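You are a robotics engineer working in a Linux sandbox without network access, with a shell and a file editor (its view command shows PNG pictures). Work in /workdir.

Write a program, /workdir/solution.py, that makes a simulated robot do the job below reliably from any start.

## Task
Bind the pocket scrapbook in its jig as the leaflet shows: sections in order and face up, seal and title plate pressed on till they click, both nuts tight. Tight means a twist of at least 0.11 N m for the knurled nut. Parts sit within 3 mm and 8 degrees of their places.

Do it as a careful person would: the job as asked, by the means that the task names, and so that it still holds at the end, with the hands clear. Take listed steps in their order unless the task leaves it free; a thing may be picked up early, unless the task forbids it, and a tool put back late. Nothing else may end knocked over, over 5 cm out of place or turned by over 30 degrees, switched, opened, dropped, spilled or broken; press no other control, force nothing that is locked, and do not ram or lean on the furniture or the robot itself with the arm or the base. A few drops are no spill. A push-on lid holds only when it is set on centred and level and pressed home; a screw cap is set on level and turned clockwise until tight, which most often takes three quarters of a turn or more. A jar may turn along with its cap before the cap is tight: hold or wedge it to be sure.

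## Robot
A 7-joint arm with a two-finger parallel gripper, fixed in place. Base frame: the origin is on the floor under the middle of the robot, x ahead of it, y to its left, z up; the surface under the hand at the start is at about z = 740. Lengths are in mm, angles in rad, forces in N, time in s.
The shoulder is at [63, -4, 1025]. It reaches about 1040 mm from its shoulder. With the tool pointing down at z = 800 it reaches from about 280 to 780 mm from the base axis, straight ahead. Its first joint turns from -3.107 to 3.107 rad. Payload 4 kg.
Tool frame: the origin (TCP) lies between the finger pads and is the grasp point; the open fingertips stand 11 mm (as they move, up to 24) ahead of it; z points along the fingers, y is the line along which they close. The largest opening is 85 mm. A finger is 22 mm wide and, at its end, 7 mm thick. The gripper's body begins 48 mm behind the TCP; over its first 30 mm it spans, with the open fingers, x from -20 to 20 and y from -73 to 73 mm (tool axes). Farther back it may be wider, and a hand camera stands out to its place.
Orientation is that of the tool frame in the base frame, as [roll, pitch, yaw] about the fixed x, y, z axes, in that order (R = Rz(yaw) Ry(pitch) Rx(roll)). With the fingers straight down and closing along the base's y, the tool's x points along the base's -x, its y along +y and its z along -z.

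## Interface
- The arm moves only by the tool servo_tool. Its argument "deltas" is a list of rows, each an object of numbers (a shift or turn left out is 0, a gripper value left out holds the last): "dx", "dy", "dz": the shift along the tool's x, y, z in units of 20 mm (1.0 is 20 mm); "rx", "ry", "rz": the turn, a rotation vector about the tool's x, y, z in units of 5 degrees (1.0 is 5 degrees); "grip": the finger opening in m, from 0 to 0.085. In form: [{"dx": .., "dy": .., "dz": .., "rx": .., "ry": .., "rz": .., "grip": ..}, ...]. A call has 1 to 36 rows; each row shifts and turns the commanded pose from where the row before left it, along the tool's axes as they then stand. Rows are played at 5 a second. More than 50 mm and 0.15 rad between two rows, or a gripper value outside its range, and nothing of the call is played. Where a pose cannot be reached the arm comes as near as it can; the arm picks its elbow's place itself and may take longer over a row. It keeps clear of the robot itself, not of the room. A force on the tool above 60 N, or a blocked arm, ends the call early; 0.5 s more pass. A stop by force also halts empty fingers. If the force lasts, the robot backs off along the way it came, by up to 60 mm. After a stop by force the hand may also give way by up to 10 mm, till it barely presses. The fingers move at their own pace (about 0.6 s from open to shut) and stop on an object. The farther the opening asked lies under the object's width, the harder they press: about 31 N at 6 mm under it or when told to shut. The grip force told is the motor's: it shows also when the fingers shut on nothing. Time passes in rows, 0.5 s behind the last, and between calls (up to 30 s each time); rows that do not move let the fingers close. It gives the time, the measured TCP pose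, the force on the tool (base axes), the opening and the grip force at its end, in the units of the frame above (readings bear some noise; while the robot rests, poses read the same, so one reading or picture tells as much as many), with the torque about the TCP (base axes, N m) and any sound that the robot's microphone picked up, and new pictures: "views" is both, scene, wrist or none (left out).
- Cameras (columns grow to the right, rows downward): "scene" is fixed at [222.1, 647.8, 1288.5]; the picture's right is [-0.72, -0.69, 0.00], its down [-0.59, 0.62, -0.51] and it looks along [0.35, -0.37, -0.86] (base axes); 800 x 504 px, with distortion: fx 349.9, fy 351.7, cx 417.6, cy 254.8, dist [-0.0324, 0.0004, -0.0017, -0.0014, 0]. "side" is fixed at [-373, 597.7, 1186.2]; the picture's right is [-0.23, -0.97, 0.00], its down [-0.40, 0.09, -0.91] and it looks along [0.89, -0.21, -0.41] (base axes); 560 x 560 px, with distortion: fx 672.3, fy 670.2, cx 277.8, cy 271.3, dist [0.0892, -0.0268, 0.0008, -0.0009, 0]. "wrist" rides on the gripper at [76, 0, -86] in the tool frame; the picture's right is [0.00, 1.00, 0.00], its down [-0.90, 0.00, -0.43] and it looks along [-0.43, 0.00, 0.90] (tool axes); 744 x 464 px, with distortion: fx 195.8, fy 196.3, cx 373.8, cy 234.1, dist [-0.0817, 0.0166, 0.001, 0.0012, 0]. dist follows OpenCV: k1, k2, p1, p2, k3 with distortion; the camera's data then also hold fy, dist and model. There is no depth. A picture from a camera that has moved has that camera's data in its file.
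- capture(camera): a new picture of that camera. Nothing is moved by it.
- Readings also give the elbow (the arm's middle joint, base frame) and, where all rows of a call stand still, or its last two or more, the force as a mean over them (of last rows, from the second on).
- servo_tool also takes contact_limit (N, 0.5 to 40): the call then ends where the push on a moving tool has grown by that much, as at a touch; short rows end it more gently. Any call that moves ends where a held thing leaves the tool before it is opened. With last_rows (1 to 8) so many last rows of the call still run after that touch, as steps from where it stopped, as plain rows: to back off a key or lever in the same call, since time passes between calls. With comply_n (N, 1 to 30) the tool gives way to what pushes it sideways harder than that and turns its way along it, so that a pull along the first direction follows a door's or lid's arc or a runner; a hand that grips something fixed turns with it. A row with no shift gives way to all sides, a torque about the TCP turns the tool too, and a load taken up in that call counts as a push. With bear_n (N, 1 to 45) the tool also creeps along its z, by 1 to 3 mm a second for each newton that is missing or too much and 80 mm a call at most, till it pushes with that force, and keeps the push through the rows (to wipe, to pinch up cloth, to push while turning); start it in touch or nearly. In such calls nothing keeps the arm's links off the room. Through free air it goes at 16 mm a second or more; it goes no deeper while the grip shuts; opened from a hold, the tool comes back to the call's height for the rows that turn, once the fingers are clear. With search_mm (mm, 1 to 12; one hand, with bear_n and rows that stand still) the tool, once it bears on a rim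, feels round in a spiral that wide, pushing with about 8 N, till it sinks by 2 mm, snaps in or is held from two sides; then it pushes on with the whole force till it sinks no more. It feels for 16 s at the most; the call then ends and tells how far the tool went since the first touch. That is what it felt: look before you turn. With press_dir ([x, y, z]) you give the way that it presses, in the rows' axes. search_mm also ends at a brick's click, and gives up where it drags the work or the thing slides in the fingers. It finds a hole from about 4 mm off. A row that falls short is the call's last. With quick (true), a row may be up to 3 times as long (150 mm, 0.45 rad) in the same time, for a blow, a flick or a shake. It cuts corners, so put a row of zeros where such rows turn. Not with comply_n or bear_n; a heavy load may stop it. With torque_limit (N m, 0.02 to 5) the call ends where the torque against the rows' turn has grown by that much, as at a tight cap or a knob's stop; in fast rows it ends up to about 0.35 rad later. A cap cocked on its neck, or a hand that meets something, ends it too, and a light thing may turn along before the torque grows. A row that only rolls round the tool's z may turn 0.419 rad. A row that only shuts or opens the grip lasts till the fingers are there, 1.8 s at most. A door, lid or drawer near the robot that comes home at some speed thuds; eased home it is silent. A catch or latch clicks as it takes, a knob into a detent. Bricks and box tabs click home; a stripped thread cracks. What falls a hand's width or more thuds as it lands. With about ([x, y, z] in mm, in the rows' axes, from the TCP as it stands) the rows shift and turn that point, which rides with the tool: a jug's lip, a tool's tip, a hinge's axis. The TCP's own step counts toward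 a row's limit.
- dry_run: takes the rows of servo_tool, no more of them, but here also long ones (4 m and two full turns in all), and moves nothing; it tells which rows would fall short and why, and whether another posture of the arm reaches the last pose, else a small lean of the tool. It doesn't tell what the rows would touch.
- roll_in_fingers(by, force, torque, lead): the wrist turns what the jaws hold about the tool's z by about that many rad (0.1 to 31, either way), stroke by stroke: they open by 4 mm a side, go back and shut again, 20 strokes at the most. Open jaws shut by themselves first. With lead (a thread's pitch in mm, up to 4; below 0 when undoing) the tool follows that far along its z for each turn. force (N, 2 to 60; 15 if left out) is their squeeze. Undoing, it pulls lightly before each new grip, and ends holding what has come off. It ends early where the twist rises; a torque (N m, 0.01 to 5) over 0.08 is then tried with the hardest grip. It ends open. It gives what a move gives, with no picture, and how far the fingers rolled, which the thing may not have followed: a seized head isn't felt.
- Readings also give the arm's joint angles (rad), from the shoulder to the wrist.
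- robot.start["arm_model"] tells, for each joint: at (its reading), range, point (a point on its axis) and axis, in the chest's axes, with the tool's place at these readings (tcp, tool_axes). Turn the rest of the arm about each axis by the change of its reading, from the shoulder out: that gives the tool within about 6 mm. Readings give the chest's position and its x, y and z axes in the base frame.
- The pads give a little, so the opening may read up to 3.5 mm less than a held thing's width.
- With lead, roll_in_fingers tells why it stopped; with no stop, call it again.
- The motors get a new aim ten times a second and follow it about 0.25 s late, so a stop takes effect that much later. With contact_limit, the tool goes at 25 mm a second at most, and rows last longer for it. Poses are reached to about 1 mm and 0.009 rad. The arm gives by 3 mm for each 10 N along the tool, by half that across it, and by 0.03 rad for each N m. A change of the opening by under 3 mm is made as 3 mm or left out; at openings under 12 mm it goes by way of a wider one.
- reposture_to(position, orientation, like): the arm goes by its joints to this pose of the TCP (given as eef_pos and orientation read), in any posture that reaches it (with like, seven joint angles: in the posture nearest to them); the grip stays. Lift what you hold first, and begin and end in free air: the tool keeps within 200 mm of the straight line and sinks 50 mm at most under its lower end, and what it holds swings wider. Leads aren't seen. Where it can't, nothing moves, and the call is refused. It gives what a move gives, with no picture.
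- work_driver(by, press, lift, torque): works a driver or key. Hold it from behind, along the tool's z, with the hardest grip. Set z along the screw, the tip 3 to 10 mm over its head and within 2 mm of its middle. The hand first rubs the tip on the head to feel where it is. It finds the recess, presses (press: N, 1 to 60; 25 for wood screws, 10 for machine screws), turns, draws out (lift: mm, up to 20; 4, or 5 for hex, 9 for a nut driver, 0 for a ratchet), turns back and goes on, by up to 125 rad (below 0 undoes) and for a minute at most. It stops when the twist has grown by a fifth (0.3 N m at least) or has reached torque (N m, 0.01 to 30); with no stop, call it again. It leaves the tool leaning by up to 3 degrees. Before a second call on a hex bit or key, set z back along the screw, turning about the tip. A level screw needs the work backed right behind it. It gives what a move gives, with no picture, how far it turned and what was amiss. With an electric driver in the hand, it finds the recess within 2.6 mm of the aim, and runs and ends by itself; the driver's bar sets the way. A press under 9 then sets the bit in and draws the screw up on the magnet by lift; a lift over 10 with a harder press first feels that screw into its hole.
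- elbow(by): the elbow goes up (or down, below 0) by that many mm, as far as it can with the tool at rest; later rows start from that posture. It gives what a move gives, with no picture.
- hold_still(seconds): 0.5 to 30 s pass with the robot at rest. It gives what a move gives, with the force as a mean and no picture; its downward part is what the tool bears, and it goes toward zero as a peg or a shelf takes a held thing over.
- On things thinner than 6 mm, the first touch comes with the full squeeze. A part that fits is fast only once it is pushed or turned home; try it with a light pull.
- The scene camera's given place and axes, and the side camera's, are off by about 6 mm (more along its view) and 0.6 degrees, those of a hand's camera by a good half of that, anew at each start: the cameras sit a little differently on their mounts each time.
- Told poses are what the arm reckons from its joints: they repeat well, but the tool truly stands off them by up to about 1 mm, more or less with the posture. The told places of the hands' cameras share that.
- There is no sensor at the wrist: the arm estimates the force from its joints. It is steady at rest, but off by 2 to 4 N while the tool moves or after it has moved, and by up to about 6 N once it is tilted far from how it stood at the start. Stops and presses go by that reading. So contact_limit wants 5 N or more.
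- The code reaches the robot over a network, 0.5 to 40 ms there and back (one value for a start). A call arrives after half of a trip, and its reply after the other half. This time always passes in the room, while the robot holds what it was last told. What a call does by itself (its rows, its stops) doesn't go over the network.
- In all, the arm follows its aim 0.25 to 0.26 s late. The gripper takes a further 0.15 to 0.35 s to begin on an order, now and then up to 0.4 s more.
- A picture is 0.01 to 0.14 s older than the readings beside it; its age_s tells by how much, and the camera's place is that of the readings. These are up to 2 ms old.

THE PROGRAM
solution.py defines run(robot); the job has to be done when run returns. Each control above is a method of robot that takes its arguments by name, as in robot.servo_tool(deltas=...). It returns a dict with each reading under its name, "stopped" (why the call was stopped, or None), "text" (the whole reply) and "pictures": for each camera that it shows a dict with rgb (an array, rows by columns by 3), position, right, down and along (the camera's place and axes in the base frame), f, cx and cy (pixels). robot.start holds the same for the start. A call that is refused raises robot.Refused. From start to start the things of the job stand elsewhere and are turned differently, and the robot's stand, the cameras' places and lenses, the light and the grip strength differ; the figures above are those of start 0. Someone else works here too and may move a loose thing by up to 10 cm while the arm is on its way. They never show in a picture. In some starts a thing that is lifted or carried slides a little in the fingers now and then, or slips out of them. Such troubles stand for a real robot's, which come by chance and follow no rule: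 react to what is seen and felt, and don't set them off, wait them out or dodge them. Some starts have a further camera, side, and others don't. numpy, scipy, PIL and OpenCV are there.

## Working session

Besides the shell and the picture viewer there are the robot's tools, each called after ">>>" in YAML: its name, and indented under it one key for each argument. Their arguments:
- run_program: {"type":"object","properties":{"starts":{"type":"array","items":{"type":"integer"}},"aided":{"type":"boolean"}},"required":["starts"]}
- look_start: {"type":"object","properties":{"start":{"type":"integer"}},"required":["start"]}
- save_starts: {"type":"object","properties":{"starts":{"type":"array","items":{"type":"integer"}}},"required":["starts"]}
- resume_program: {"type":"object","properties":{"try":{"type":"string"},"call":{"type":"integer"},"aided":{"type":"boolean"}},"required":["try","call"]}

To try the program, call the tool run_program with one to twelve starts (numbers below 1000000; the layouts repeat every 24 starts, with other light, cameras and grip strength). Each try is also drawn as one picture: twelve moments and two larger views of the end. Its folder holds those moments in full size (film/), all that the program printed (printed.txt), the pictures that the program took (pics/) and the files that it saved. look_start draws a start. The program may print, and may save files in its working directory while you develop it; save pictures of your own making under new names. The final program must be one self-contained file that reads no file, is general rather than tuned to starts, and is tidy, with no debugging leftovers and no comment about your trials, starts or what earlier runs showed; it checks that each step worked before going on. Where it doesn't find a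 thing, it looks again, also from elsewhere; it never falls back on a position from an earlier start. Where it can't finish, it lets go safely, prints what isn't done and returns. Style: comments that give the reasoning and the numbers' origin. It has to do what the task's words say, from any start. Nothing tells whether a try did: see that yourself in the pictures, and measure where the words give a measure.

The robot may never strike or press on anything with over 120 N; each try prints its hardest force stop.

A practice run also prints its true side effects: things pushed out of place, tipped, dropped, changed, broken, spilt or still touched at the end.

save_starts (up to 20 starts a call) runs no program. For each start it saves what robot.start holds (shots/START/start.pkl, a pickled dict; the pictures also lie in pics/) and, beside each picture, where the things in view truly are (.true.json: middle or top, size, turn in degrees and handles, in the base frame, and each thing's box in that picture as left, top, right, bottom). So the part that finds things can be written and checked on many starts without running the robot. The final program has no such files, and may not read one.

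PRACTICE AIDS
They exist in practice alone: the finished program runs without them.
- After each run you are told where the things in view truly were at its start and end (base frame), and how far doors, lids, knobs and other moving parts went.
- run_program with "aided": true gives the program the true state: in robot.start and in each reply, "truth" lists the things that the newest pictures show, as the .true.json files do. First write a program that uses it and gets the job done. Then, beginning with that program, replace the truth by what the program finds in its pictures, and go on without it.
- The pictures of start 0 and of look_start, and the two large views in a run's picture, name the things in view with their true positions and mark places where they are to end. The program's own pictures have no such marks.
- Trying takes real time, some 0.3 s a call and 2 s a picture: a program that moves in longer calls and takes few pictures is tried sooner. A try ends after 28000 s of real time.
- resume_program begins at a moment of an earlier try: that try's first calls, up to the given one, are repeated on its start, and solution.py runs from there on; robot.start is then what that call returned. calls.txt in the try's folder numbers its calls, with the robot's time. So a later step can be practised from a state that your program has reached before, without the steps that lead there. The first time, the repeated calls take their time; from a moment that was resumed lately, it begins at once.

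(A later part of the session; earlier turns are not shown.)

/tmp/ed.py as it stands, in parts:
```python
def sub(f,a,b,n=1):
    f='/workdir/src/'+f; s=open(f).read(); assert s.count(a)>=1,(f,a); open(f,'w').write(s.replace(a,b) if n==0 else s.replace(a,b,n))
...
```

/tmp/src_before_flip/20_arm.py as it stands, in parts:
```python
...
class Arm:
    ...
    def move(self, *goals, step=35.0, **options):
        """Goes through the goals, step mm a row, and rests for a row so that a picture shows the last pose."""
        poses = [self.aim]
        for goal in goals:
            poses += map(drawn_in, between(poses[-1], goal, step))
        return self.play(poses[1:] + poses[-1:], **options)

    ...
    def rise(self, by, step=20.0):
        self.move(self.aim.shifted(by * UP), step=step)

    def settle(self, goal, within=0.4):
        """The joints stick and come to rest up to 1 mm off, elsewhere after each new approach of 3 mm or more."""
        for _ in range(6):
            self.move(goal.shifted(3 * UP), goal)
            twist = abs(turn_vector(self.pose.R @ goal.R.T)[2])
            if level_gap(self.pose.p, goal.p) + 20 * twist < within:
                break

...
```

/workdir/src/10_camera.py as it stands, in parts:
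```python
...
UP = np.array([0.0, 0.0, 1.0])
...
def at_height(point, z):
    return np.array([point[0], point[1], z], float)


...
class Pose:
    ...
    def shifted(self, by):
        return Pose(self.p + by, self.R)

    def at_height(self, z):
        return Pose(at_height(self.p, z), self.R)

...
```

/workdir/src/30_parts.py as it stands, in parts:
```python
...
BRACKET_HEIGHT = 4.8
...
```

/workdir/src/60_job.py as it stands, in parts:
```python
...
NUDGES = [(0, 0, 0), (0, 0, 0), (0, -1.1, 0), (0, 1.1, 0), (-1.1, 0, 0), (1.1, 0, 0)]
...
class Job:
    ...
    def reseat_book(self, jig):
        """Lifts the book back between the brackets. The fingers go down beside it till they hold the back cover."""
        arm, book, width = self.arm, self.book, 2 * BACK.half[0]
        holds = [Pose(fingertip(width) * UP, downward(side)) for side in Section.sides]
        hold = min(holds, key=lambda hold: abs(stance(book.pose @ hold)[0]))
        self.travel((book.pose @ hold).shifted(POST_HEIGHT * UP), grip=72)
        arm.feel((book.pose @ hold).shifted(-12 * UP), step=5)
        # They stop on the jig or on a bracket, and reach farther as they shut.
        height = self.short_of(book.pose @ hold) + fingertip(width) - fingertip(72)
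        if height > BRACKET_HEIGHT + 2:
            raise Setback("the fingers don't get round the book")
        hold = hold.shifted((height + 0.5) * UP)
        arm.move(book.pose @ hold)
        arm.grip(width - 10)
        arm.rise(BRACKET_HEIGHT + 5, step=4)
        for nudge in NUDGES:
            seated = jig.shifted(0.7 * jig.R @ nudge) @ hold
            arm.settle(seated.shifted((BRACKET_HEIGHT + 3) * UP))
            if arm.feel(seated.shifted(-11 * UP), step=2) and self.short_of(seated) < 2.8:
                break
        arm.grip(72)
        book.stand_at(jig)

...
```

>>> resume_program:
  try: "070_start283"
  call: 340

```text
start 283: the program ran to its end; ended at 699 s after 172 calls; force stops 0; side effects: none; picture: runs/073_start283/film.png
truly, at the start (base frame, mm): binding jig middle [622.0, 158.0, 751.0], turned -31.0 degrees; back cover middle [420.0, 206.0, 783.0], turned -29.0 degrees; road map section middle [808.0, 7.0, 753.0], turned -48.0 degrees; marbled section middle [292.0, 311.0, 753.0], turned -41.0 degrees; ledger section middle [706.0, -90.0, 753.0], turned -44.0 degrees; bus ticket section middle [517.0, 298.0, 753.0], turned -43.0 degrees; postage section middle [868.0, -57.0, 753.0], turned -48.0 degrees; music section middle [358.0, 253.0, 753.0], turned -41.0 degrees; blue patterned section middle [747.0, 71.0, 753.0], turned -44.0 degrees; moth section middle [386.0, 416.0, 753.0], turned -43.0 degrees; dictionary section middle [767.0, -153.0, 753.0], turned -48.0 degrees; shell section middle [451.0, 357.0, 753.0], turned -41.0 degrees; front cover middle [646.0, -26.0, 753.0], turned -46.0 degrees; brass spine strip middle [798.0, 221.0, 752.0], turned 47.0 degrees; bee seal medallion middle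 [507.0, 83.0, 754.0], turned -35.0 degrees; title plate middle [559.0, 46.0, 753.0], turned -35.0 degrees
truly, at the end (base frame, mm): binding jig middle [626.0, 155.0, 751.0], turned -31.0 degrees; back cover middle [625.0, 154.0, 792.0], turned -33.0 degrees; road map section middle [625.0, 153.0, 766.0], turned -33.0 degrees; marbled section middle [625.0, 153.0, 770.0], turned -33.0 degrees; ledger section middle [625.0, 153.0, 775.0], turned -33.0 degrees; bus ticket section middle [625.0, 154.0, 779.0], turned -33.0 degrees; postage section middle [625.0, 154.0, 784.0], turned -33.0 degrees; music section middle [625.0, 154.0, 788.0], turned -33.0 degrees; blue patterned section middle [626.0, 154.0, 793.0], turned -33.0 degrees; moth section middle [626.0, 154.0, 797.0], turned -33.0 degrees; dictionary section middle [626.0, 154.0, 802.0], turned -33.0 degrees; shell section middle [451.0, 357.0, 753.0], turned -41.0 degrees; front cover middle [646.0, -26.0, 753.0], turned -46.0 degrees; brass spine strip middle [798.0, 221.0, 752.0], turned 47.0 degrees; bee seal medallion middle [507.0, 83.0, 754.0], turned -35.0 degrees; title plate middle [559.0, 46.0, 753.0], turned -35.0 degrees
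```

```bash
cd /workdir; cut -c1-150 runs/073_start283/log.txt | head -120
```

```text
[445 c344 v2]   bookfit 2 [-0.13  0.39] 0.3 sup 0.72 shown 0.98
[451 c346 v2]   feel reseat_book True above goal 7.9 side [0.46 0.41] F [-1.1, -0.5, 1.3]
[463 c356 v2]   feel reseat_book True above goal 12.9 side [ 0.53 -0.18] F [-1.4, 0.7, 0.4]
[464 c357 v2]   RESEATED (7.0,1.0,781.2 y89.9 t0.1)
[464 c357 v2]  recover NoneType (7.0,1.0,781.2 y89.9 t0.1) 72.4
[468 c358 v2] DISPLACED 6 0 0
[468 c358 v2] == measure_book road map section cpu 2
[470 c362 v4]   bookfit WEAK 2 [ 0.74 -0.85] -0.2 sup 0.39 shown 0.98
[470 c362 v4]  REFIND BOOK
[474 c367 v6]   search (6.2,0.5,757.3 y-0.4 t0.0) 0.69 1.0
[482 c371 v8]   bookfit 2 [-0.2   0.03] 0.4 sup 0.69 shown 0.98
[482 c371 v8] RESULT None (6.0,0.6,758.0 y-0.1 t0.0)
[482 c371 v8]   bookfit 2 [-0. -0.] -0.0 sup 0.68 shown 0.98
[489 c373 v8]   feel reseat_book True above goal 7.5 side [ 0.34 -0.25] F [-1.5, 0.1, 0.6]
[495 c378 v8]   feel reseat_book True above goal 16.0 side [0.66 0.34] F [-0.4, 0.7, 0.4]
[496 c379 v8]   RESEATED (6.0,-6.0,782.7 y89.9 t0.1)
[496 c379 v8]  recover NoneType (6.0,-6.0,782.7 y89.9 t0.1) 72.4
[500 c380 v8] DISPLACED 0 -7 0
[500 c380 v8] == measure_book road map section cpu 9
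[502 c384 v10]   bookfit WEAK 2 [ 0.33 -0.55] 0.2 sup 0.46 shown 0.98
[502 c384 v10]  REFIND BOOK
[506 c389 v12]   search (5.5,-4.1,757.9 y-0.3 t0.0) 0.62 1.0
[514 c393 v14]   bookfit 2 [0.2  0.34] 0.5 sup 0.62 shown 0.98
[514 c393 v14] RESULT None (5.7,-3.8,758.0 y0.2 t0.0)
[514 c393 v14]   bookfit 2 [ 0.   -0.01] -0.0 sup 0.62 shown 0.98
[521 c395 v14]   feel reseat_book True above goal 7.5 side [ 0.3  -0.19] F [-1.2, 1.7, 0.8]
[528 c401 v14]   feel reseat_book True above goal 15.1 side [ 0.44 -0.09] F [-0.1, 1.1, -2.6]
[529 c402 v14]   RESEATED (1.0,0.2,782.8 y96.2 t0.1)
[529 c402 v14]  recover NoneType (1.0,0.2,782.8 y96.2 t0.1) 72.0
[533 c403 v14] DISPLACED -5 4 6
[533 c403 v14] == measure_book road map section cpu 16
[535 c407 v16]   bookfit WEAK 2 [-1.39  1.03] 0.7 sup 0.43 shown 0.98
[535 c407 v16]  REFIND BOOK
[539 c412 v18]   search (1.5,-2.4,759.5 y4.8 t0.0) 0.5 1.0
[548 c417 v20]   search (1.5,-2.3,759.4 y4.8 t0.0) 0.52 1.0
[556 c421 v22]   bookfit 2 [0.36 0.27] 0.9 sup 0.57 shown 0.98
[556 c421 v22]   LEFT JIG 2 (5.5,0.0,758.2 y-0.1 t0.0) book (1.8,-2.0,758.0 y5.8 t0.0)
[562 c425 v24]   LEFT JIG 4 (5.5,-0.1,758.2 y-0.1 t0.0) book (1.8,-2.0,758.0 y5.8 t0.0)
[571 c427 v24]   feel reseat_book True above goal 7.6 side [ 0.48 -0.62] F [-0.4, 1.8, 0.6]
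[581 c435 v24]   feel reseat_book True above goal 10.0 side [-0.22 -0.19] F [-2.0, 0.5, 0.5]
[582 c436 v24]   RESEATED (5.4,-0.3,778.1 y90.1 t0.1)
[582 c436 v24] SETBACK the book has left its jig
[582 c436 v24]  recover NoneType (5.4,-0.3,778.1 y90.1 t0.1) 72.0
[588 c441 v26]   bookfit 2 [-0.01  0.95] -0.1 sup 0.72 shown 0.98
[588 c441 v26] RESULT None (5.5,0.9,758.0 y-0.2 t0.0)
[588 c441 v26]   bookfit 2 [0.   0.01] -0.0 sup 0.72 shown 0.98
[596 c443 v26]   feel reseat_book True above goal 7.5 side [ 0.29 -1.12] F [-1.1, -0.4, 1.0]
[607 c452 v26]   feel reseat_book True above goal 15.7 side [ 0.45 -0.29] F [-0.8, 0.9, -1.1]
[608 c453 v26]   RESEATED (18.1,-19.2,783.6 y65.0 t0.1)
[608 c453 v26]  recover NoneType (18.1,-19.2,783.6 y65.0 t0.1) 72.0
[612 c454 v26] DISPLACED 12 -20 -25
[612 c454 v26] == measure_book road map section cpu 31
[614 c458 v28]   bookfit WEAK 2 [ 0.1  -0.84] -0.2 sup 0.33 shown 1.0
[614 c458 v28]  REFIND BOOK
[618 c463 v30]   search (17.5,-15.4,758.6 y-25.1 t0.0) 0.52 1.0
[626 c468 v32]   search (16.7,-15.6,759.1 y-25.4 t0.0) 0.5 1.0
[635 c473 v34]   search (17.3,-15.6,758.9 y-25.1 t0.0) 0.57 1.0
[643 c477 v36]   bookfit 2 [-0.22  0.26] 0.1 sup 0.53 shown 0.98
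[643 c477 v36]   LEFT JIG 2 (5.8,0.1,757.9 y-0.2 t0.0) book (17.2,-15.2,758.0 y-25.0 t0.0)
[649 c481 v38]   LEFT JIG 4 (5.7,0.0,758.0 y-0.2 t0.0) book (17.2,-15.2,758.0 y-25.0 t0.0)
[659 c483 v38]   feel reseat_book True above goal 7.5 side [-0.03  0.19] F [0.1, -0.1, 1.0]
[669 c491 v38]   feel reseat_book True above goal 13.4 side [0.58 0.17] F [-0.3, 0.4, -1.2]
[670 c492 v38]   RESEATED (6.2,0.6,781.3 y89.6 t0.0)
[670 c492 v38] SETBACK the book has left its jig
[670 c492 v38]  recover NoneType (6.2,0.6,781.3 y89.6 t0.0) 72.4
[676 c497 v40]   bookfit 2 [-0.47 -0.61] -0.2 sup 0.68 shown 0.98
[676 c497 v40] RESULT None (5.3,-0.6,758.0 y-0.4 t0.0)
[676 c497 v40]   bookfit 2 [-0.01  0.01] 0.0 sup 0.68 shown 0.98
[684 c499 v40]   feel reseat_book True above goal 7.2 side [ 0.7  -0.36] F [-0.7, -0.2, 0.6]
[690 c504 v40]   feel reseat_book True above goal 15.3 side [ 0.51 -0.21] F [0.2, -0.6, -0.7]
[691 c505 v40]   RESEATED (4.0,-0.4,783.0 y89.9 t0.2)
[691 c505 v40]  recover NoneType (4.0,-0.4,783.0 y89.9 t0.2) 72.0
[695 c506 v40] DISPLACED -2 0 0
[695 c506 v40] == measure_book road map section cpu 50
[697 c510 v42]   bookfit 2 [0.17 0.8 ] -1.3 sup 0.56 shown 0.98
[697 c510 v42] RESULT None (5.4,0.2,758.0 y-1.6 t0.0)
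```

```bash
cd /workdir; cat > /tmp/e5.py <<'EOF'
import sys; sys.path.insert(0,'/tmp')
from ed import *
sub('60_job.py','''        arm.rise(BRACKET_HEIGHT + 5, step=4)
        for nudge in NUDGES:
            seated = jig.shifted(0.7 * jig.R @ nudge) @ hold
            arm.settle(seated.shifted((BRACKET_HEIGHT + 3) * UP))
''','''        clear = BRACKET_HEIGHT + 7  # without the nuts, the back cover sags on its posts
        for nudge in NUDGES:
            seated = jig.shifted(0.7 * jig.R @ nudge) @ hold
            arm.move(arm.aim.at_height(seated.p[2] + clear + 3), step=4)
            arm.settle(seated.shifted(clear * UP))
''')
EOF
python /tmp/e5.py; bash dev/build.sh dev/log.py; cat dev/sum.py
```

```text
2802 solution.py
import sys,glob,re
for d in sorted(glob.glob(f'/workdir/runs/{sys.argv[1]}_*')):
    L=open(d+'/log.txt').read().splitlines(); step=''; ev={}
    for l in L:
        m=re.search(r'== (.*) cpu',l)
        if m: step=m[1].replace('thread ','').replace(' section','')
        for k,t in (('SETBACK',None),('DRAG','drag'),('REFIND','refind'),('STAND UP','standup'),('TOO LONG','TOOLONG'),('Traceback','EXC'),('REFUSED','refused'),('hold MOVED','moved'),('reach_down False','blocked'),('slide_on True','bump')):
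            if k in l: ev.setdefault(step,[]).append(t or ('SLIP' if 'left the' in l else l.split('SETBACK ')[1][:45]))
    print(d.split('_start')[1],L[-1].split(']')[0],'; '.join(f"{s}: "+','.join(f"{e}x{v.count(e)}" if v.count(e)>1 else e for e in dict.fromkeys(v)) for s,v in ev.items()))
```

>>> run_program:
  starts: [286,288,289,290,291,292,293,294,295,296,297,298]

```text
start 286: the program ran to its end; ended at 1185 s after 665 calls; force stops 0; side effects: none; picture: runs/074_start286/film.png
truly, at the start (base frame, mm): binding jig middle [425.0, 470.0, 751.0], turned 0.0 degrees; back cover middle [310.0, 362.0, 783.0], turned 3.0 degrees; road map section middle [617.0, 453.0, 753.0], turned -2.0 degrees; marbled section middle [134.0, 353.0, 753.0], turned 4.0 degrees; ledger section middle [618.0, 313.0, 753.0], turned 2.0 degrees; bus ticket section middle [302.0, 502.0, 753.0], turned 2.0 degrees; postage section middle [705.0, 454.0, 753.0], turned -2.0 degrees; music section middle [222.0, 358.0, 753.0], turned 4.0 degrees; blue patterned section middle [529.0, 453.0, 753.0], turned 2.0 degrees; moth section middle [127.0, 493.0, 753.0], turned 2.0 degrees; dictionary section middle [706.0, 314.0, 753.0], turned -2.0 degrees; shell section middle [214.0, 498.0, 753.0], turned 4.0 degrees; front cover middle [530.0, 313.0, 753.0], turned 0.0 degrees; brass spine strip middle [461.0, 578.0, 752.0], turned 91.0 degrees; bee seal medallion middle [395.0, 355.0, 754.0], turned -14.0 degrees; title plate middle [457.0, 339.0, 753.0], turned -14.0 degrees
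truly, at the end (base frame, mm): binding jig middle [425.0, 470.0, 751.0], turned 0.0 degrees; back cover middle [425.0, 470.0, 789.0], turned -1.0 degrees; road map section middle [425.0, 470.0, 763.0], turned -1.0 degrees; marbled section middle [425.0, 470.0, 768.0], turned -1.0 degrees; ledger section middle [425.0, 469.0, 772.0], turned -1.0 degrees; bus ticket section middle [425.0, 470.0, 777.0], turned -1.0 degrees; postage section middle [426.0, 470.0, 781.0], turned -1.0 degrees; music section middle [425.0, 470.0, 785.0], turned -1.0 degrees; blue patterned section middle [425.0, 470.0, 790.0], turned -1.0 degrees; moth section middle [425.0, 471.0, 794.0], turned 0.0 degrees; dictionary section middle [425.0, 470.0, 799.0], turned 0.0 degrees; shell section middle [425.0, 471.0, 803.0], turned 0.0 degrees; front cover middle [425.0, 471.0, 808.0], turned 0.0 degrees; brass spine strip middle [406.0, 470.0, 810.0], turned 180.0 degrees; bee seal medallion middle [434.0, 447.0, 812.0], turned -1.0 degrees; title plate middle [434.0, 495.0, 811.0], turned 0.0 degrees
The scrapbook is bound.

start 288: the program ran to its end; ended at 1144 s after 627 calls; force stops 1, the hardest at 60 N; side effects: none; picture: runs/074_start288/film.png
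truly, at the start (base frame, mm): binding jig middle [425.0, 470.0, 751.0], turned 0.0 degrees; back cover middle [269.0, 339.0, 783.0], turned -3.0 degrees; road map section middle [617.0, 479.0, 753.0], turned 1.0 degrees; marbled section middle [93.0, 348.0, 753.0], turned -2.0 degrees; ledger section middle [625.0, 340.0, 753.0], turned 5.0 degrees; bus ticket section middle [276.0, 479.0, 753.0], turned -4.0 degrees; postage section middle [705.0, 484.0, 753.0], turned 1.0 degrees; music section middle [181.0, 344.0, 753.0], turned -2.0 degrees; blue patterned section middle [529.0, 474.0, 753.0], turned 5.0 degrees; moth section middle [100.0, 488.0, 753.0], turned -4.0 degrees; dictionary section middle [713.0, 345.0, 753.0], turned 1.0 degrees; shell section middle [188.0, 484.0, 753.0], turned -2.0 degrees; front cover middle [537.0, 335.0, 753.0], turned 3.0 degrees; brass spine strip middle [409.0, 598.0, 752.0], turned 82.0 degrees; bee seal medallion middle [380.0, 349.0, 754.0], turned 5.0 degrees; title plate middle [443.0, 355.0, 753.0], turned 5.0 degrees
truly, at the end (base frame, mm): binding jig middle [425.0, 470.0, 751.0], turned 0.0 degrees; back cover middle [425.0, 470.0, 789.0], turned 0.0 degrees; road map section middle [425.0, 470.0, 763.0], turned 0.0 degrees; marbled section middle [425.0, 470.0, 768.0], turned 1.0 degrees; ledger section middle [425.0, 470.0, 772.0], turned 1.0 degrees; bus ticket section middle [425.0, 470.0, 777.0], turned 0.0 degrees; postage section middle [425.0, 470.0, 781.0], turned 1.0 degrees; music section middle [424.0, 470.0, 785.0], turned 1.0 degrees; blue patterned section middle [425.0, 471.0, 790.0], turned 1.0 degrees; moth section middle [425.0, 470.0, 794.0], turned 0.0 degrees; dictionary section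 middle [425.0, 471.0, 799.0], turned 1.0 degrees; shell section middle [425.0, 470.0, 803.0], turned 1.0 degrees; front cover middle [425.0, 471.0, 808.0], turned 1.0 degrees; brass spine strip middle [405.0, 470.0, 810.0], turned -180.0 degrees; bee seal medallion middle [434.0, 447.0, 812.0], turned 1.0 degrees; title plate middle [433.0, 495.0, 811.0], turned 1.0 degrees
The scrapbook is bound.

start 289: the program ran to its end; ended at 649 s after 188 calls; force stops 0; side effects: none; picture: runs/074_start289/film.png
truly, at the start (base frame, mm): binding jig middle [425.0, 470.0, 751.0], turned 0.0 degrees; back cover middle [299.0, 362.0, 780.0], turned 68.0 degrees; road map section middle [634.0, 502.0, 753.0], turned -1.0 degrees; marbled section middle [121.0, 389.0, 753.0], turned -4.0 degrees; ledger section middle [638.0, 362.0, 753.0], turned 3.0 degrees; bus ticket section middle [309.0, 513.0, 753.0], turned -6.0 degrees; postage section middle [722.0, 504.0, 753.0], turned -1.0 degrees; music section middle [209.0, 381.0, 753.0], turned -4.0 degrees; blue patterned section middle [546.0, 500.0, 753.0], turned 3.0 degrees; moth section middle [134.0, 529.0, 753.0], turned -6.0 degrees; dictionary section middle [726.0, 364.0, 753.0], turned -1.0 degrees; shell section middle [222.0, 521.0, 753.0], turned -4.0 degrees; front cover middle [550.0, 360.0, 753.0], turned 1.0 degrees; brass spine strip middle [422.0, 596.0, 752.0], turned 87.0 degrees; bee seal medallion middle [406.0, 315.0, 754.0], turned -10.0 degrees; title plate middle [469.0, 304.0, 753.0], turned -10.0 degrees
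truly, at the end (base frame, mm): binding jig middle [426.0, 472.0, 751.0], turned -1.0 degrees; back cover middle [54.0, 540.0, 752.0], turned 5.0 degrees; road map section middle [634.0, 502.0, 753.0], turned -1.0 degrees; marbled section middle [122.0, 389.0, 753.0], turned -4.0 degrees; ledger section middle [638.0, 362.0, 753.0], turned 3.0 degrees; bus ticket section middle [308.0, 520.0, 753.0], turned -14.0 degrees; postage section middle [722.0, 504.0, 753.0], turned -1.0 degrees; music section middle [209.0, 381.0, 753.0], turned -4.0 degrees; blue patterned section middle [546.0, 500.0, 753.0], turned 3.0 degrees; moth section middle [119.0, 557.0, 755.0], turned -31.0 degrees; dictionary section middle [726.0, 364.0, 753.0], turned -1.0 degrees; shell section middle [203.0, 512.0, 753.0], turned -12.0 degrees; front cover middle [550.0, 360.0, 753.0], turned 1.0 degrees; brass spine strip middle [422.0, 596.0, 752.0], turned 87.0 degrees; bee seal medallion middle [406.0, 315.0, 754.0], turned -10.0 degrees; title plate middle [469.0, 304.0, 753.0], turned -10.0 degrees
too long

start 290: the program ran to its end; ended at 1695 s after 919 calls; force stops 0; side effects: none; picture: runs/074_start290/film.png
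truly, at the start (base frame, mm): binding jig middle [425.0, 470.0, 751.0], turned 0.0 degrees; back cover middle [272.0, 334.0, 783.0], turned 172.0 degrees; road map section middle [628.0, 544.0, 753.0], turned 14.0 degrees; marbled section middle [71.0, 354.0, 753.0], turned -7.0 degrees; ledger section middle [667.0, 410.0, 753.0], turned 18.0 degrees; bus ticket section middle [265.0, 468.0, 753.0], turned -9.0 degrees; postage section middle [713.0, 569.0, 753.0], turned 14.0 degrees; music section middle [158.0, 342.0, 753.0], turned -7.0 degrees; blue patterned section middle [544.0, 520.0, 753.0], turned 18.0 degrees; moth section middle [90.0, 492.0, 753.0], turned -9.0 degrees; dictionary section middle [752.0, 434.0, 753.0], turned 14.0 degrees; shell section middle [177.0, 480.0, 753.0], turned -7.0 degrees; front cover middle [582.0, 386.0, 753.0], turned 16.0 degrees; brass spine strip middle [392.0, 591.0, 752.0], turned 102.0 degrees; bee seal medallion middle [396.0, 309.0, 754.0], turned -13.0 degrees; title plate middle [459.0, 295.0, 753.0], turned -13.0 degrees
truly, at the end (base frame, mm): binding jig middle [425.0, 470.0, 751.0], turned 0.0 degrees; back cover middle [425.0, 470.0, 789.0], turned -1.0 degrees; road map section middle [425.0, 470.0, 763.0], turned 0.0 degrees; marbled section middle [426.0, 470.0, 768.0], turned -1.0 degrees; ledger section middle [425.0, 469.0, 772.0], turned 0.0 degrees; bus ticket section middle [425.0, 470.0, 777.0], turned 0.0 degrees; postage section middle [425.0, 470.0, 781.0], turned -1.0 degrees; music section middle [426.0, 470.0, 785.0], turned -1.0 degrees; blue patterned section middle [426.0, 469.0, 790.0], turned 0.0 degrees; moth section middle [426.0, 470.0, 794.0], turned 0.0 degrees; dictionary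 section middle [425.0, 470.0, 799.0], turned 0.0 degrees; shell section middle [425.0, 470.0, 803.0], turned 0.0 degrees; front cover middle [425.0, 470.0, 808.0], turned 0.0 degrees; brass spine strip middle [406.0, 469.0, 810.0], turned 179.0 degrees; bee seal medallion middle [434.0, 446.0, 812.0], turned 0.0 degrees; title plate middle [434.0, 494.0, 811.0], turned -1.0 degrees
The scrapbook is bound.

start 291: the program ran to its end; ended at 1147 s after 612 calls; force stops 0; side effects: none; picture: runs/074_start291/film.png
truly, at the start (base frame, mm): binding jig middle [385.0, -492.0, 751.0], turned -135.0 degrees; back cover middle [636.0, -208.0, 777.0], turned 87.0 degrees; road map section middle [239.0, -677.0, 753.0], turned -149.0 degrees; marbled section middle [553.0, -252.0, 753.0], turned -130.0 degrees; ledger section middle [162.0, -560.0, 753.0], turned -145.0 degrees; bus ticket section middle [545.0, -477.0, 753.0], turned -132.0 degrees; postage section middle [166.0, -725.0, 753.0], turned -149.0 degrees; music section middle [496.0, -319.0, 753.0], turned -130.0 degrees; blue patterned section middle [313.0, -628.0, 753.0], turned -145.0 degrees; moth section middle [660.0, -343.0, 753.0], turned -132.0 degrees; dictionary section middle [89.0, -608.0, 753.0], turned -149.0 degrees; shell section middle [602.0, -410.0, 753.0], turned -130.0 degrees; front cover middle [235.0, -511.0, 753.0], turned -147.0 degrees; brass spine strip middle [470.0, -574.0, 752.0], turned -35.0 degrees; bee seal medallion middle [321.0, -340.0, 754.0], turned -155.0 degrees; title plate middle [263.0, -367.0, 753.0], turned -155.0 degrees
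truly, at the end (base frame, mm): binding jig middle [385.0, -492.0, 751.0], turned -135.0 degrees; back cover middle [385.0, -492.0, 789.0], turned -134.0 degrees; road map section middle [385.0, -491.0, 763.0], turned -135.0 degrees; marbled section middle [385.0, -491.0, 768.0], turned -134.0 degrees; ledger section middle [385.0, -491.0, 772.0], turned -134.0 degrees; bus ticket section middle [385.0, -491.0, 777.0], turned -134.0 degrees; postage section middle [385.0, -491.0, 781.0], turned -134.0 degrees; music section middle [385.0, -491.0, 785.0], turned -134.0 degrees; blue patterned section middle [385.0, -491.0, 790.0], turned -135.0 degrees; moth section middle [386.0, -491.0, 794.0], turned -134.0 degrees; dictionary section middle [386.0, -491.0, 799.0], turned -134.0 degrees; shell section middle [386.0, -491.0, 803.0], turned -135.0 degrees; front cover middle [386.0, -491.0, 808.0], turned -134.0 degrees; brass spine strip middle [399.0, -478.0, 810.0], turned 45.0 degrees; bee seal medallion middle [363.0, -481.0, 812.0], turned -135.0 degrees; title plate middle [397.0, -515.0, 811.0], turned -135.0 degrees
The scrapbook is bound.

start 292: the program ran to its end; ended at 1242 s after 702 calls; force stops 0; side effects: none; picture: runs/074_start292/film.png
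truly, at the start (base frame, mm): binding jig middle [470.0, -375.0, 751.0], turned -90.0 degrees; back cover middle [369.0, -242.0, 783.0], turned -98.0 degrees; road map section middle [541.0, -617.0, 753.0], turned -95.0 degrees; marbled section middle [393.0, -68.0, 753.0], turned -97.0 degrees; ledger section middle [401.0, -610.0, 753.0], turned -91.0 degrees; bus ticket section middle [507.0, -261.0, 753.0], turned -99.0 degrees; postage section middle [537.0, -705.0, 753.0], turned -95.0 degrees; music section middle [381.0, -155.0, 753.0], turned -97.0 degrees; blue patterned section middle [545.0, -529.0, 753.0], turned -91.0 degrees; moth section middle [531.0, -87.0, 753.0], turned -99.0 degrees; dictionary section middle [397.0, -698.0, 753.0], turned -95.0 degrees; shell section middle [519.0, -174.0, 753.0], turned -97.0 degrees; front cover middle [405.0, -522.0, 753.0], turned -93.0 degrees; brass spine strip middle [634.0, -390.0, 752.0], turned -9.0 degrees; bee seal medallion middle [336.0, -377.0, 754.0], turned -99.0 degrees; title plate middle [326.0, -440.0, 753.0], turned -99.0 degrees
truly, at the end (base frame, mm): binding jig middle [470.0, -375.0, 751.0], turned -90.0 degrees; back cover middle [470.0, -375.0, 789.0], turned -91.0 degrees; road map section middle [470.0, -375.0, 763.0], turned -91.0 degrees; marbled section middle [469.0, -374.0, 768.0], turned -91.0 degrees; ledger section middle [470.0, -375.0, 772.0], turned -90.0 degrees; bus ticket section middle [470.0, -375.0, 777.0], turned -91.0 degrees; postage section middle [471.0, -375.0, 781.0], turned -91.0 degrees; music section middle [471.0, -375.0, 785.0], turned -90.0 degrees; blue patterned section middle [470.0, -375.0, 790.0], turned -90.0 degrees; moth section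 middle [470.0, -374.0, 794.0], turned -90.0 degrees; dictionary section middle [470.0, -375.0, 799.0], turned -90.0 degrees; shell section middle [471.0, -375.0, 803.0], turned -90.0 degrees; front cover middle [470.0, -375.0, 808.0], turned -90.0 degrees; brass spine strip middle [470.0, -356.0, 810.0], turned 90.0 degrees; bee seal medallion middle [446.0, -384.0, 812.0], turned -89.0 degrees; title plate middle [494.0, -384.0, 811.0], turned -91.0 degrees
The scrapbook is bound.

start 293: the program ran to its end; ended at 1314 s after 744 calls; force stops 1, the hardest at 60 N; side effects: none; picture: runs/074_start293/film.png
truly, at the start (base frame, mm): binding jig middle [387.0, 446.0, 751.0], turned 2.0 degrees; back cover middle [390.0, 611.0, 784.0], turned -89.0 degrees; road map section middle [621.0, 478.0, 753.0], turned -6.0 degrees; marbled section middle [30.0, 371.0, 753.0], turned 5.0 degrees; ledger section middle [612.0, 338.0, 753.0], turned -2.0 degrees; bus ticket section middle [197.0, 522.0, 753.0], turned 3.0 degrees; postage section middle [709.0, 472.0, 753.0], turned -6.0 degrees; music section middle [118.0, 377.0, 753.0], turned 5.0 degrees; blue patterned section middle [533.0, 484.0, 753.0], turned -2.0 degrees; moth section middle [21.0, 511.0, 753.0], turned 3.0 degrees; dictionary section middle [699.0, 332.0, 753.0], turned -6.0 degrees; shell section middle [109.0, 516.0, 753.0], turned 5.0 degrees; front cover middle [524.0, 344.0, 753.0], turned -4.0 degrees; brass spine strip middle [450.0, 619.0, 752.0], turned 88.0 degrees; bee seal medallion middle [318.0, 285.0, 754.0], turned -2.0 degrees; title plate middle [382.0, 283.0, 753.0], turned -2.0 degrees
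truly, at the end (base frame, mm): binding jig middle [387.0, 446.0, 751.0], turned 2.0 degrees; back cover middle [387.0, 446.0, 789.0], turned 3.0 degrees; road map section middle [387.0, 446.0, 763.0], turned 3.0 degrees; marbled section middle [387.0, 446.0, 768.0], turned 3.0 degrees; ledger section middle [387.0, 446.0, 772.0], turned 3.0 degrees; bus ticket section middle [387.0, 446.0, 777.0], turned 3.0 degrees; postage section middle [387.0, 446.0, 781.0], turned 3.0 degrees; music section middle [387.0, 446.0, 785.0], turned 3.0 degrees; blue patterned section middle [387.0, 446.0, 790.0], turned 3.0 degrees; moth section middle [387.0, 446.0, 794.0], turned 3.0 degrees; dictionary section middle [387.0, 447.0, 799.0], turned 3.0 degrees; shell section middle [387.0, 447.0, 803.0], turned 3.0 degrees; front cover middle [387.0, 447.0, 808.0], turned 3.0 degrees; brass spine strip middle [368.0, 445.0, 810.0], turned -177.0 degrees; bee seal medallion middle [397.0, 423.0, 812.0], turned 4.0 degrees; title plate middle [394.0, 471.0, 811.0], turned 3.0 degrees
The scrapbook is bound.

start 294: the program ran to its end; ended at 1450 s after 825 calls; force stops 0; side effects: none; picture: runs/074_start294/film.png
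truly, at the start (base frame, mm): binding jig middle [425.0, 470.0, 751.0], turned 0.0 degrees; back cover middle [261.0, 325.0, 783.0], turned -17.0 degrees; road map section middle [630.0, 484.0, 753.0], turned -7.0 degrees; marbled section middle [93.0, 377.0, 753.0], turned -16.0 degrees; ledger section middle [618.0, 344.0, 753.0], turned -3.0 degrees; bus ticket section middle [302.0, 459.0, 753.0], turned -18.0 degrees; postage section middle [717.0, 476.0, 753.0], turned -7.0 degrees; music section middle [177.0, 351.0, 753.0], turned -16.0 degrees; blue patterned section middle [542.0, 491.0, 753.0], turned -3.0 degrees; moth section middle [134.0, 511.0, 753.0], turned -18.0 degrees; dictionary section middle [706.0, 337.0, 753.0], turned -7.0 degrees; shell section middle [218.0, 485.0, 753.0], turned -16.0 degrees; front cover middle [531.0, 351.0, 753.0], turned -5.0 degrees; brass spine strip middle [420.0, 594.0, 752.0], turned 76.0 degrees; bee seal medallion middle [390.0, 292.0, 754.0], turned 14.0 degrees; title plate middle [453.0, 308.0, 753.0], turned 14.0 degrees
truly, at the end (base frame, mm): binding jig middle [425.0, 470.0, 751.0], turned 0.0 degrees; back cover middle [425.0, 470.0, 789.0], turned 0.0 degrees; road map section middle [425.0, 469.0, 763.0], turned 0.0 degrees; marbled section middle [425.0, 469.0, 768.0], turned 0.0 degrees; ledger section middle [426.0, 470.0, 772.0], turned 0.0 degrees; bus ticket section middle [426.0, 469.0, 777.0], turned 0.0 degrees; postage section middle [426.0, 469.0, 781.0], turned 0.0 degrees; music section middle [426.0, 469.0, 785.0], turned 0.0 degrees; blue patterned section middle [426.0, 469.0, 790.0], turned 0.0 degrees; moth section middle [426.0, 469.0, 794.0], turned 0.0 degrees; dictionary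 section middle [425.0, 470.0, 799.0], turned 0.0 degrees; shell section middle [426.0, 470.0, 803.0], turned -1.0 degrees; front cover middle [426.0, 470.0, 808.0], turned -1.0 degrees; brass spine strip middle [407.0, 469.0, 810.0], turned 179.0 degrees; bee seal medallion middle [435.0, 446.0, 812.0], turned 3.0 degrees; title plate middle [435.0, 494.0, 811.0], turned -1.0 degrees
The scrapbook is bound.

start 295: the program ran to its end; ended at 869 s after 538 calls; force stops 0; side effects: none; picture: runs/074_start295/film.png
truly, at the start (base frame, mm): binding jig middle [361.0, 525.0, 751.0], turned 6.0 degrees; back cover middle [-43.0, 523.0, 774.0], turned 102.0 degrees; road map section middle [604.0, 518.0, 753.0], turned 1.0 degrees; marbled section middle [37.0, 395.0, 753.0], turned -3.0 degrees; ledger section middle [612.0, 379.0, 753.0], turned 5.0 degrees; bus ticket section middle [223.0, 522.0, 753.0], turned -5.0 degrees; postage section middle [691.0, 523.0, 753.0], turned 1.0 degrees; music section middle [125.0, 389.0, 753.0], turned -3.0 degrees; blue patterned section middle [516.0, 513.0, 753.0], turned 5.0 degrees; moth section middle [47.0, 535.0, 753.0], turned -5.0 degrees; dictionary section middle [699.0, 384.0, 753.0], turned 1.0 degrees; shell section middle [135.0, 528.0, 753.0], turned -3.0 degrees; front cover middle [524.0, 374.0, 753.0], turned 3.0 degrees; brass spine strip middle [377.0, 655.0, 752.0], turned 94.0 degrees; bee seal medallion middle [358.0, 350.0, 754.0], turned 9.0 degrees; title plate middle [421.0, 361.0, 753.0], turned 9.0 degrees
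truly, at the end (base frame, mm): binding jig middle [361.0, 525.0, 751.0], turned 6.0 degrees; back cover middle [362.0, 525.0, 789.0], turned 6.0 degrees; road map section middle [362.0, 526.0, 763.0], turned 6.0 degrees; marbled section middle [362.0, 525.0, 767.0], turned 6.0 degrees; ledger section middle [362.0, 525.0, 772.0], turned 6.0 degrees; bus ticket section middle [362.0, 525.0, 776.0], turned 6.0 degrees; postage section middle [362.0, 525.0, 781.0], turned 6.0 degrees; music section middle [361.0, 526.0, 785.0], turned 6.0 degrees; blue patterned section middle [362.0, 526.0, 789.0], turned 6.0 degrees; moth section middle [362.0, 525.0, 794.0], turned 7.0 degrees; dictionary section middle [362.0, 525.0, 798.0], turned 6.0 degrees; shell section middle [362.0, 526.0, 803.0], turned 6.0 degrees; front cover middle [362.0, 525.0, 807.0], turned 6.0 degrees; brass spine strip middle [377.0, 655.0, 752.0], turned 94.0 degrees; bee seal medallion middle [358.0, 350.0, 754.0], turned 9.0 degrees; title plate middle [410.0, 408.0, 743.0], turned 5.0 degrees
too long

start 296: the program ran to its end; ended at 1230 s after 684 calls; force stops 1, the hardest at 60 N; side effects: none; picture: runs/074_start296/film.png
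truly, at the start (base frame, mm): binding jig middle [366.0, 510.0, 751.0], turned 179.0 degrees; back cover middle [188.0, 412.0, 781.0], turned -5.0 degrees; road map section middle [571.0, 563.0, 753.0], turned 4.0 degrees; marbled section middle [38.0, 414.0, 753.0], turned -7.0 degrees; ledger section middle [585.0, 424.0, 753.0], turned 8.0 degrees; bus ticket section middle [232.0, 527.0, 753.0], turned -9.0 degrees; postage section middle [659.0, 572.0, 753.0], turned 4.0 degrees; music section middle [125.0, 401.0, 753.0], turned -7.0 degrees; blue patterned section middle [484.0, 555.0, 753.0], turned 8.0 degrees; moth section middle [58.0, 553.0, 753.0], turned -9.0 degrees; dictionary section middle [673.0, 433.0, 753.0], turned 4.0 degrees; shell section middle [145.0, 540.0, 753.0], turned -7.0 degrees; front cover middle [498.0, 415.0, 753.0], turned 6.0 degrees; brass spine strip middle [365.0, 642.0, 752.0], turned 70.0 degrees; bee seal medallion middle [314.0, 358.0, 754.0], turned 8.0 degrees; title plate middle [378.0, 368.0, 753.0], turned 8.0 degrees
truly, at the end (base frame, mm): binding jig middle [366.0, 510.0, 751.0], turned 179.0 degrees; back cover middle [366.0, 510.0, 789.0], turned -1.0 degrees; road map section middle [366.0, 510.0, 763.0], turned -1.0 degrees; marbled section middle [366.0, 510.0, 768.0], turned -1.0 degrees; ledger section middle [365.0, 510.0, 772.0], turned -1.0 degrees; bus ticket section middle [366.0, 510.0, 777.0], turned -1.0 degrees; postage section middle [366.0, 510.0, 781.0], turned -1.0 degrees; music section middle [366.0, 510.0, 785.0], turned -1.0 degrees; blue patterned section middle [366.0, 510.0, 790.0], turned -1.0 degrees; moth section middle [366.0, 511.0, 794.0], turned -1.0 degrees; dictionary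 section middle [366.0, 511.0, 799.0], turned -1.0 degrees; shell section middle [366.0, 511.0, 803.0], turned 0.0 degrees; front cover middle [366.0, 511.0, 808.0], turned 0.0 degrees; brass spine strip middle [347.0, 510.0, 810.0], turned 179.0 degrees; bee seal medallion middle [374.0, 487.0, 812.0], turned -1.0 degrees; title plate middle [375.0, 535.0, 811.0], turned 0.0 degrees
The scrapbook is bound.

start 297: the program ran to its end; ended at 1220 s after 788 calls; force stops 1, the hardest at 60 N; side effects: tj nut1 is still touched; picture: runs/074_start297/film.png
truly, at the start (base frame, mm): binding jig middle [225.0, 570.0, 751.0], turned 0.0 degrees; back cover middle [65.0, 493.0, 783.0], turned -178.0 degrees; road map section middle [495.0, 581.0, 753.0], turned -11.0 degrees; marbled section middle [-89.0, 482.0, 753.0], turned -1.0 degrees; ledger section middle [472.0, 443.0, 753.0], turned -7.0 degrees; bus ticket section middle [92.0, 615.0, 753.0], turned -3.0 degrees; postage section middle [582.0, 567.0, 753.0], turned -11.0 degrees; music section middle [-1.0, 478.0, 753.0], turned -1.0 degrees; blue patterned section middle [408.0, 595.0, 753.0], turned -7.0 degrees; moth section middle [-83.0, 621.0, 753.0], turned -3.0 degrees; dictionary section middle [559.0, 429.0, 753.0], turned -11.0 degrees; shell section middle [4.0, 618.0, 753.0], turned -1.0 degrees; front cover middle [385.0, 457.0, 753.0], turned -9.0 degrees; brass spine strip middle [220.0, 727.0, 752.0], turned 81.0 degrees; bee seal medallion middle [225.0, 448.0, 754.0], turned -16.0 degrees; title plate middle [287.0, 430.0, 753.0], turned -16.0 degrees
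truly, at the end (base frame, mm): binding jig middle [225.0, 570.0, 751.0], turned 0.0 degrees; back cover middle [225.0, 570.0, 789.0], turned 0.0 degrees; road map section middle [225.0, 570.0, 763.0], turned 0.0 degrees; marbled section middle [225.0, 570.0, 768.0], turned 0.0 degrees; ledger section middle [225.0, 570.0, 772.0], turned 0.0 degrees; bus ticket section middle [225.0, 570.0, 777.0], turned 0.0 degrees; postage section middle [225.0, 570.0, 781.0], turned 0.0 degrees; music section middle [225.0, 570.0, 786.0], turned 1.0 degrees; blue patterned section middle [225.0, 570.0, 790.0], turned 0.0 degrees; moth section middle [225.0, 571.0, 794.0], turned 0.0 degrees; dictionary section middle [225.0, 571.0, 799.0], turned 1.0 degrees; shell section middle [225.0, 571.0, 803.0], turned 0.0 degrees; front cover middle [225.0, 571.0, 808.0], turned 0.0 degrees; brass spine strip middle [206.0, 570.0, 810.0], turned -180.0 degrees; bee seal medallion middle [234.0, 547.0, 812.0], turned 1.0 degrees; title plate middle [234.0, 595.0, 811.0], turned 0.0 degrees
too long

start 298: the program ran to its end; ended at 1512 s after 929 calls; force stops 0; side effects: none; picture: runs/074_start298/film.png
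truly, at the start (base frame, mm): binding jig middle [562.0, 244.0, 751.0], turned -45.0 degrees; back cover middle [251.0, 477.0, 772.0], turned 146.0 degrees; road map section middle [753.0, 126.0, 753.0], turned -46.0 degrees; marbled section middle [264.0, 372.0, 753.0], turned -44.0 degrees; ledger section middle [655.0, 26.0, 753.0], turned -42.0 degrees; bus ticket section middle [488.0, 346.0, 753.0], turned -46.0 degrees; postage section middle [815.0, 64.0, 753.0], turned -46.0 degrees; music section middle [327.0, 310.0, 753.0], turned -44.0 degrees; blue patterned section middle [690.0, 187.0, 753.0], turned -42.0 degrees; moth section middle [363.0, 471.0, 753.0], turned -46.0 degrees; dictionary section middle [717.0, -36.0, 753.0], turned -46.0 degrees; shell section middle [426.0, 409.0, 753.0], turned -44.0 degrees; front cover middle [592.0, 87.0, 753.0], turned -44.0 degrees; brass spine strip middle [693.0, 338.0, 752.0], turned 60.0 degrees; bee seal medallion middle [429.0, 176.0, 754.0], turned -37.0 degrees; title plate middle [480.0, 138.0, 753.0], turned -37.0 degrees
truly, at the end (base frame, mm): binding jig middle [562.0, 244.0, 751.0], turned -45.0 degrees; back cover middle [562.0, 244.0, 789.0], turned -44.0 degrees; road map section middle [562.0, 244.0, 763.0], turned -45.0 degrees; marbled section middle [563.0, 244.0, 768.0], turned -44.0 degrees; ledger section middle [562.0, 244.0, 772.0], turned -45.0 degrees; bus ticket section middle [563.0, 244.0, 777.0], turned -45.0 degrees; postage section middle [562.0, 244.0, 781.0], turned -45.0 degrees; music section middle [563.0, 244.0, 785.0], turned -45.0 degrees; blue patterned section middle [563.0, 244.0, 790.0], turned -45.0 degrees; moth section middle [563.0, 244.0, 794.0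], turned -44.0 degrees; dictionary section middle [562.0, 245.0, 799.0], turned -44.0 degrees; shell section middle [563.0, 244.0, 803.0], turned -44.0 degrees; front cover middle [562.0, 243.0, 808.0], turned -45.0 degrees; brass spine strip middle [548.0, 257.0, 810.0], turned 135.0 degrees; bee seal medallion middle [551.0, 220.0, 812.0], turned -47.0 degrees; title plate middle [585.0, 254.0, 811.0], turned -45.0 degrees
The scrapbook is bound.
```

```bash
cd /workdir; python dev/sum.py 074 | cut -c1-330; echo; cut -c1-190 runs/074_start289/log.txt | head -60
```

```text
286 [1185 c664 v189 marbled: moved; dictionary: refind; brass strip: moved; screw_on_nut: moved; measure_book nut: refind
288 [1144 c626 v180 lay_back_cover: movedx2; dictionary: refind; press_on title plate: moved
289 [649 c187 v79 lay_back_cover: the back cover sits askew in the fingers,the back cover is not in sight,TOOLONG
290 [1696 c918 v236 lay_back_cover: movedx4,the back cover doesn't go between the bracket; postage: dragx2; dictionary: drag,moved; front cover: SLIPx2,dragx2; press_on title plate: moved,the title plate doesn't click
291 [1147 c611 v176 moth: moved; front cover: bumpx2; screw_on_nut: moved
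292 [1242 c701 v192 marbled: movedx2; blue patterned: moved; measure_book nut: the arm can't get therex2
293 [1314 c743 v185 screw_on_nut: moved,SLIP,refind
294 [1450 c824 v218 road map: moved; marbled: moved; bus ticket: moved; blue patterned: SLIP; dictionary: moved; front cover: moved; press_on seal: SLIP,dragx3,moved; brass strip: SLIP; screw_on_nut: movedx2
295 [869 c537 v200 lay_back_cover: moved; press_on title plate: moved,SLIP,the title plate is not in sight,found no way to take the title plate,TOOLONG
296 [1230 c683 v184 brass strip: bump,moved
297 [1220 c787 v245 marbled: moved; moth: moved; brass strip: moved; screw_on_nut: SLIPx2,movedx2,the nut is not in sight,drag,TOOLONG
298 [1512 c928 v230 lay_back_cover: movedx6,the back cover doesn't go between the bracketx4; marbled: bumpx2; front cover: bumpx2

[0 c0 v0] == find_jig cpu 1
[11 c2 v1]   straighten swivel -0.05
[36 c17 v8] cal True [424.69 470.7  758.  ] 0.13 [ 3.39  1.86  0.26 -0.07  0.26  0.39]
[36 c17 v8] == lay_back_cover cpu 6
[42 c22 v10]   bookfit 2 [ 0.16 -0.06] 0.0 sup 0.86 shown 0.94
[46 c24 v11]   note back cover [('(-127.8,-110.1,753.5 y67.9 t6.6)', 0.91)]
[55 c26 v12]   note back cover [('(-127.3,-110.7,753.1 y67.9 t6.5)', 0.91)]
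[56 c28 v13]   locate q 0.81 (-127.1,-110.6,752.3 y67.8 t6.6) from (-127.3,-110.7,753.1 y67.9 t6.5)
[58 c29 v13]  grasp back cover (-127.1,-110.6,752.3 y67.8 t6.6) side 0 lean [0. 0.] roll 12 cover 35.0 open 85 at [-19.   0.] doubt 1.9
[63 c32 v13]   grip 65 74.3 [1.0, 0.1, 0.8]
[63 c33 v14]   hold [0.76 0.69 0.21] [-0.17 -0.3  -0.24] sup 0.9 0.9 op 74.3
[69 c36 v15]   bookfit 1 [0.29 0.75] -0.1 sup 0.72 shown 0.44
[73 c38 v16] SETBACK the back cover sits askew in the fingers
[73 c38 v16]  recover NoneType (-18.5,-1.2,816.1 y0.3 t0.3) 74.3
[84 c41 v16]   feel put_down True above goal 21.3 side [-0.73  1.37] F [-1.2, -0.1, -0.5]
[86 c43 v16]  SET ASIDE at (-400.4,64.6,743.0 y180.0 t0.0)
[87 c44 v16]   elbow -0.41
[96 c49 v18]   bookfit 2 [0.08 2.49] -1.0 sup 0.87 shown 0.94
[96 c49 v18]   elbow 0.41
[103 c54 v19]   note back cover []
[105 c56 v20]   note back cover []
[115 c60 v20]   elbow -0.39
[118 c62 v20]   elbow -0.39
[121 c65 v21]   note back cover []
[132 c70 v22]   note back cover []
[141 c72 v23]   note back cover []
[149 c74 v24]   note back cover []
[157 c76 v25]   note back cover []
[170 c78 v26]   note back cover []
[179 c80 v27]   note back cover []
[190 c82 v28]   note back cover []
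[199 c84 v29]   note back cover []
[209 c86 v30]   note back cover []
[220 c88 v31]   note back cover []
[232 c90 v32]   note back cover []
[246 c92 v33]   note back cover []
[255 c94 v34]   note back cover []
[262 c96 v35]   note back cover []
[270 c98 v36]   note back cover []
[277 c100 v37]   note back cover []
[285 c102 v38]   note back cover []
[294 c104 v39]   note back cover []
[302 c106 v40]   note back cover []
[311 c108 v41]   note back cover []
[319 c110 v42]   note back cover []
[327 c112 v43]   note back cover []
[336 c114 v44]   note back cover []
[345 c116 v45]   note back cover []
[354 c118 v46]   note back cover []
[363 c120 v47]   note back cover []
[371 c122 v48]   note back cover []
[379 c124 v49]   note back cover []
[389 c126 v50]   note back cover []
[389 c126 v50] SETBACK the back cover is not in sight
[389 c126 v50]  recover NoneType (205.8,-49.2,863.2 y90.1 t0.2) 0.0
[403 c132 v52]   bookfit 2 [ 0.14 -0.25] -0.0 sup 0.86 shown 0.95
[407 c134 v53]   note back cover []
[413 c136 v54]   note back cover []
[420 c138 v55]   note back cover []
[427 c140 v56]   note back cover []
```

```bash
cd /workdir; awk '/== press_on title/{f=1} f' runs/074_start295/log.txt | cut -c1-190 | head -70
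```

```text
[499 c378 v129] == press_on title plate cpu 57
[504 c382 v131]   bookfit 2 [ 0.84 -0.59] -0.7 sup 0.74 shown 0.93
[504 c382 v131]   elbow 0.39
[508 c385 v132]   note title plate [('(43.2,-168.3,756.0 y9.5 t0.0)', 0.85)]
[510 c387 v133]   locate q 0.67 (43.9,-168.2,756.0 y3.0 t0.0) from (43.2,-168.3,756.0 y9.5 t0.0)
[511 c388 v133]  grasp title plate (43.9,-168.2,756.0 y3.0 t0.0) side 0 lean [0. 0.] roll -36 cover 4.5 open 28 at [0. 0.] doubt 3.1
[515 c391 v133]   reach_down True (43.9,-168.2,756.0 y3.0 t0.0) over goal 0.6
[516 c392 v133]   grip 8 18.0 [1.1, 1.7, 0.2]
[516 c393 v134]   hold MOVED [ 0.22  0.   -0.07] [-0.09 -0.   -0.11] seen [-1.56  0.    0.12] sup 0.76 0.56 op 18.0
[519 c395 v134] STOP stopped in row 5: the held thing left the tool; the commanded pose is now the measured one (38.4,-138.6,787.8 y-0.7 t0.1) [0.5, 2.5, -1.3] 7.1
[519 c395 v134] SETBACK stopped in row 5: the held thing left the tool; the commanded pose is now the measured one
[519 c395 v134]  recover NoneType (38.4,-138.6,787.8 y-0.7 t0.1) 7.1
[526 c400 v136]   bookfit 2 [-0.2  -0.03] 0.1 sup 0.72 shown 0.93
[531 c402 v137]   note title plate []
[531 c402 v137]   note overturned title plate []
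[535 c404 v138]   note title plate []
[535 c404 v138]   note overturned title plate [('(32.5,-123.9,755.9 y-0.8 t0.0)', 0.96)]
[542 c406 v139]   note overturned title plate []
[549 c408 v140]   note overturned title plate []
[551 c410 v141]   note overturned title plate []
[551 c410 v141]   elbow -0.41
[557 c413 v142]   note title plate []
[557 c413 v142]   note overturned title plate []
[561 c415 v143]   note title plate []
[561 c415 v143]   note overturned title plate [('(36.3,-120.8,745.0 y-0.5 t0.0)', 0.98)]
[568 c417 v144]   note title plate []
[568 c417 v144]   note overturned title plate []
[575 c419 v145]   note title plate []
[575 c419 v145]   note overturned title plate [('(47.2,-117.2,756.0 y-0.9 t0.0)', 0.92)]
[584 c421 v146]   note overturned title plate []
[590 c423 v147]   note overturned title plate []
[592 c425 v148]   note overturned title plate []
[597 c427 v149]   note title plate []
[597 c427 v149]   note overturned title plate [('(36.3,-120.8,745.0 y-0.5 t0.0)', 0.98)]
[604 c429 v150]   note title plate []
[604 c429 v150]   note overturned title plate [('(36.3,-120.8,745.0 y-0.5 t0.0)', 0.98)]
[612 c431 v151]   note title plate []
[612 c431 v151]   note overturned title plate []
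[618 c433 v152]   note title plate []
[618 c433 v152]   note overturned title plate []
[625 c435 v153]   note title plate []
[625 c435 v153]   note overturned title plate []
[632 c437 v154]   note title plate []
[632 c437 v154]   note overturned title plate []
[636 c439 v155]   note title plate []
[636 c439 v155]   note overturned title plate []
[640 c441 v156]   note title plate []
[640 c441 v156]   note overturned title plate [('(36.3,-120.8,745.0 y-0.5 t0.0)', 0.98)]
[645 c443 v157]   note title plate []
[645 c443 v157]   note overturned title plate []
[649 c445 v158]   note title plate []
[649 c445 v158]   note overturned title plate [('(36.3,-120.8,745.0 y-0.5 t0.0)', 0.98)]
[654 c447 v159]   note title plate []
[654 c447 v159]   note overturned title plate []
[658 c449 v160]   note title plate []
[658 c449 v160]   note overturned title plate []
[662 c451 v161]   note title plate []
[662 c451 v161]   note overturned title plate [('(47.2,-117.2,756.0 y-0.9 t0.0)', 0.92)]
[666 c453 v162]   note title plate []
[666 c453 v162]   note overturned title plate [('(36.3,-120.8,745.0 y-0.5 t0.0)', 0.98)]
[670 c455 v163]   note title plate []
[670 c455 v163]   note overturned title plate [('(37.1,-121.7,745.0 y-1.0 t0.0)', 0.99)]
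[674 c457 v164]   note title plate []
[674 c457 v164]   note overturned title plate []
[678 c459 v165]   note title plate []
[678 c459 v165]   note overturned title plate []
[682 c461 v166]   note title plate []
[682 c461 v166]   note overturned title plate []
[686 c463 v167]   note title plate []
[686 c463 v167]   note overturned title plate []
```

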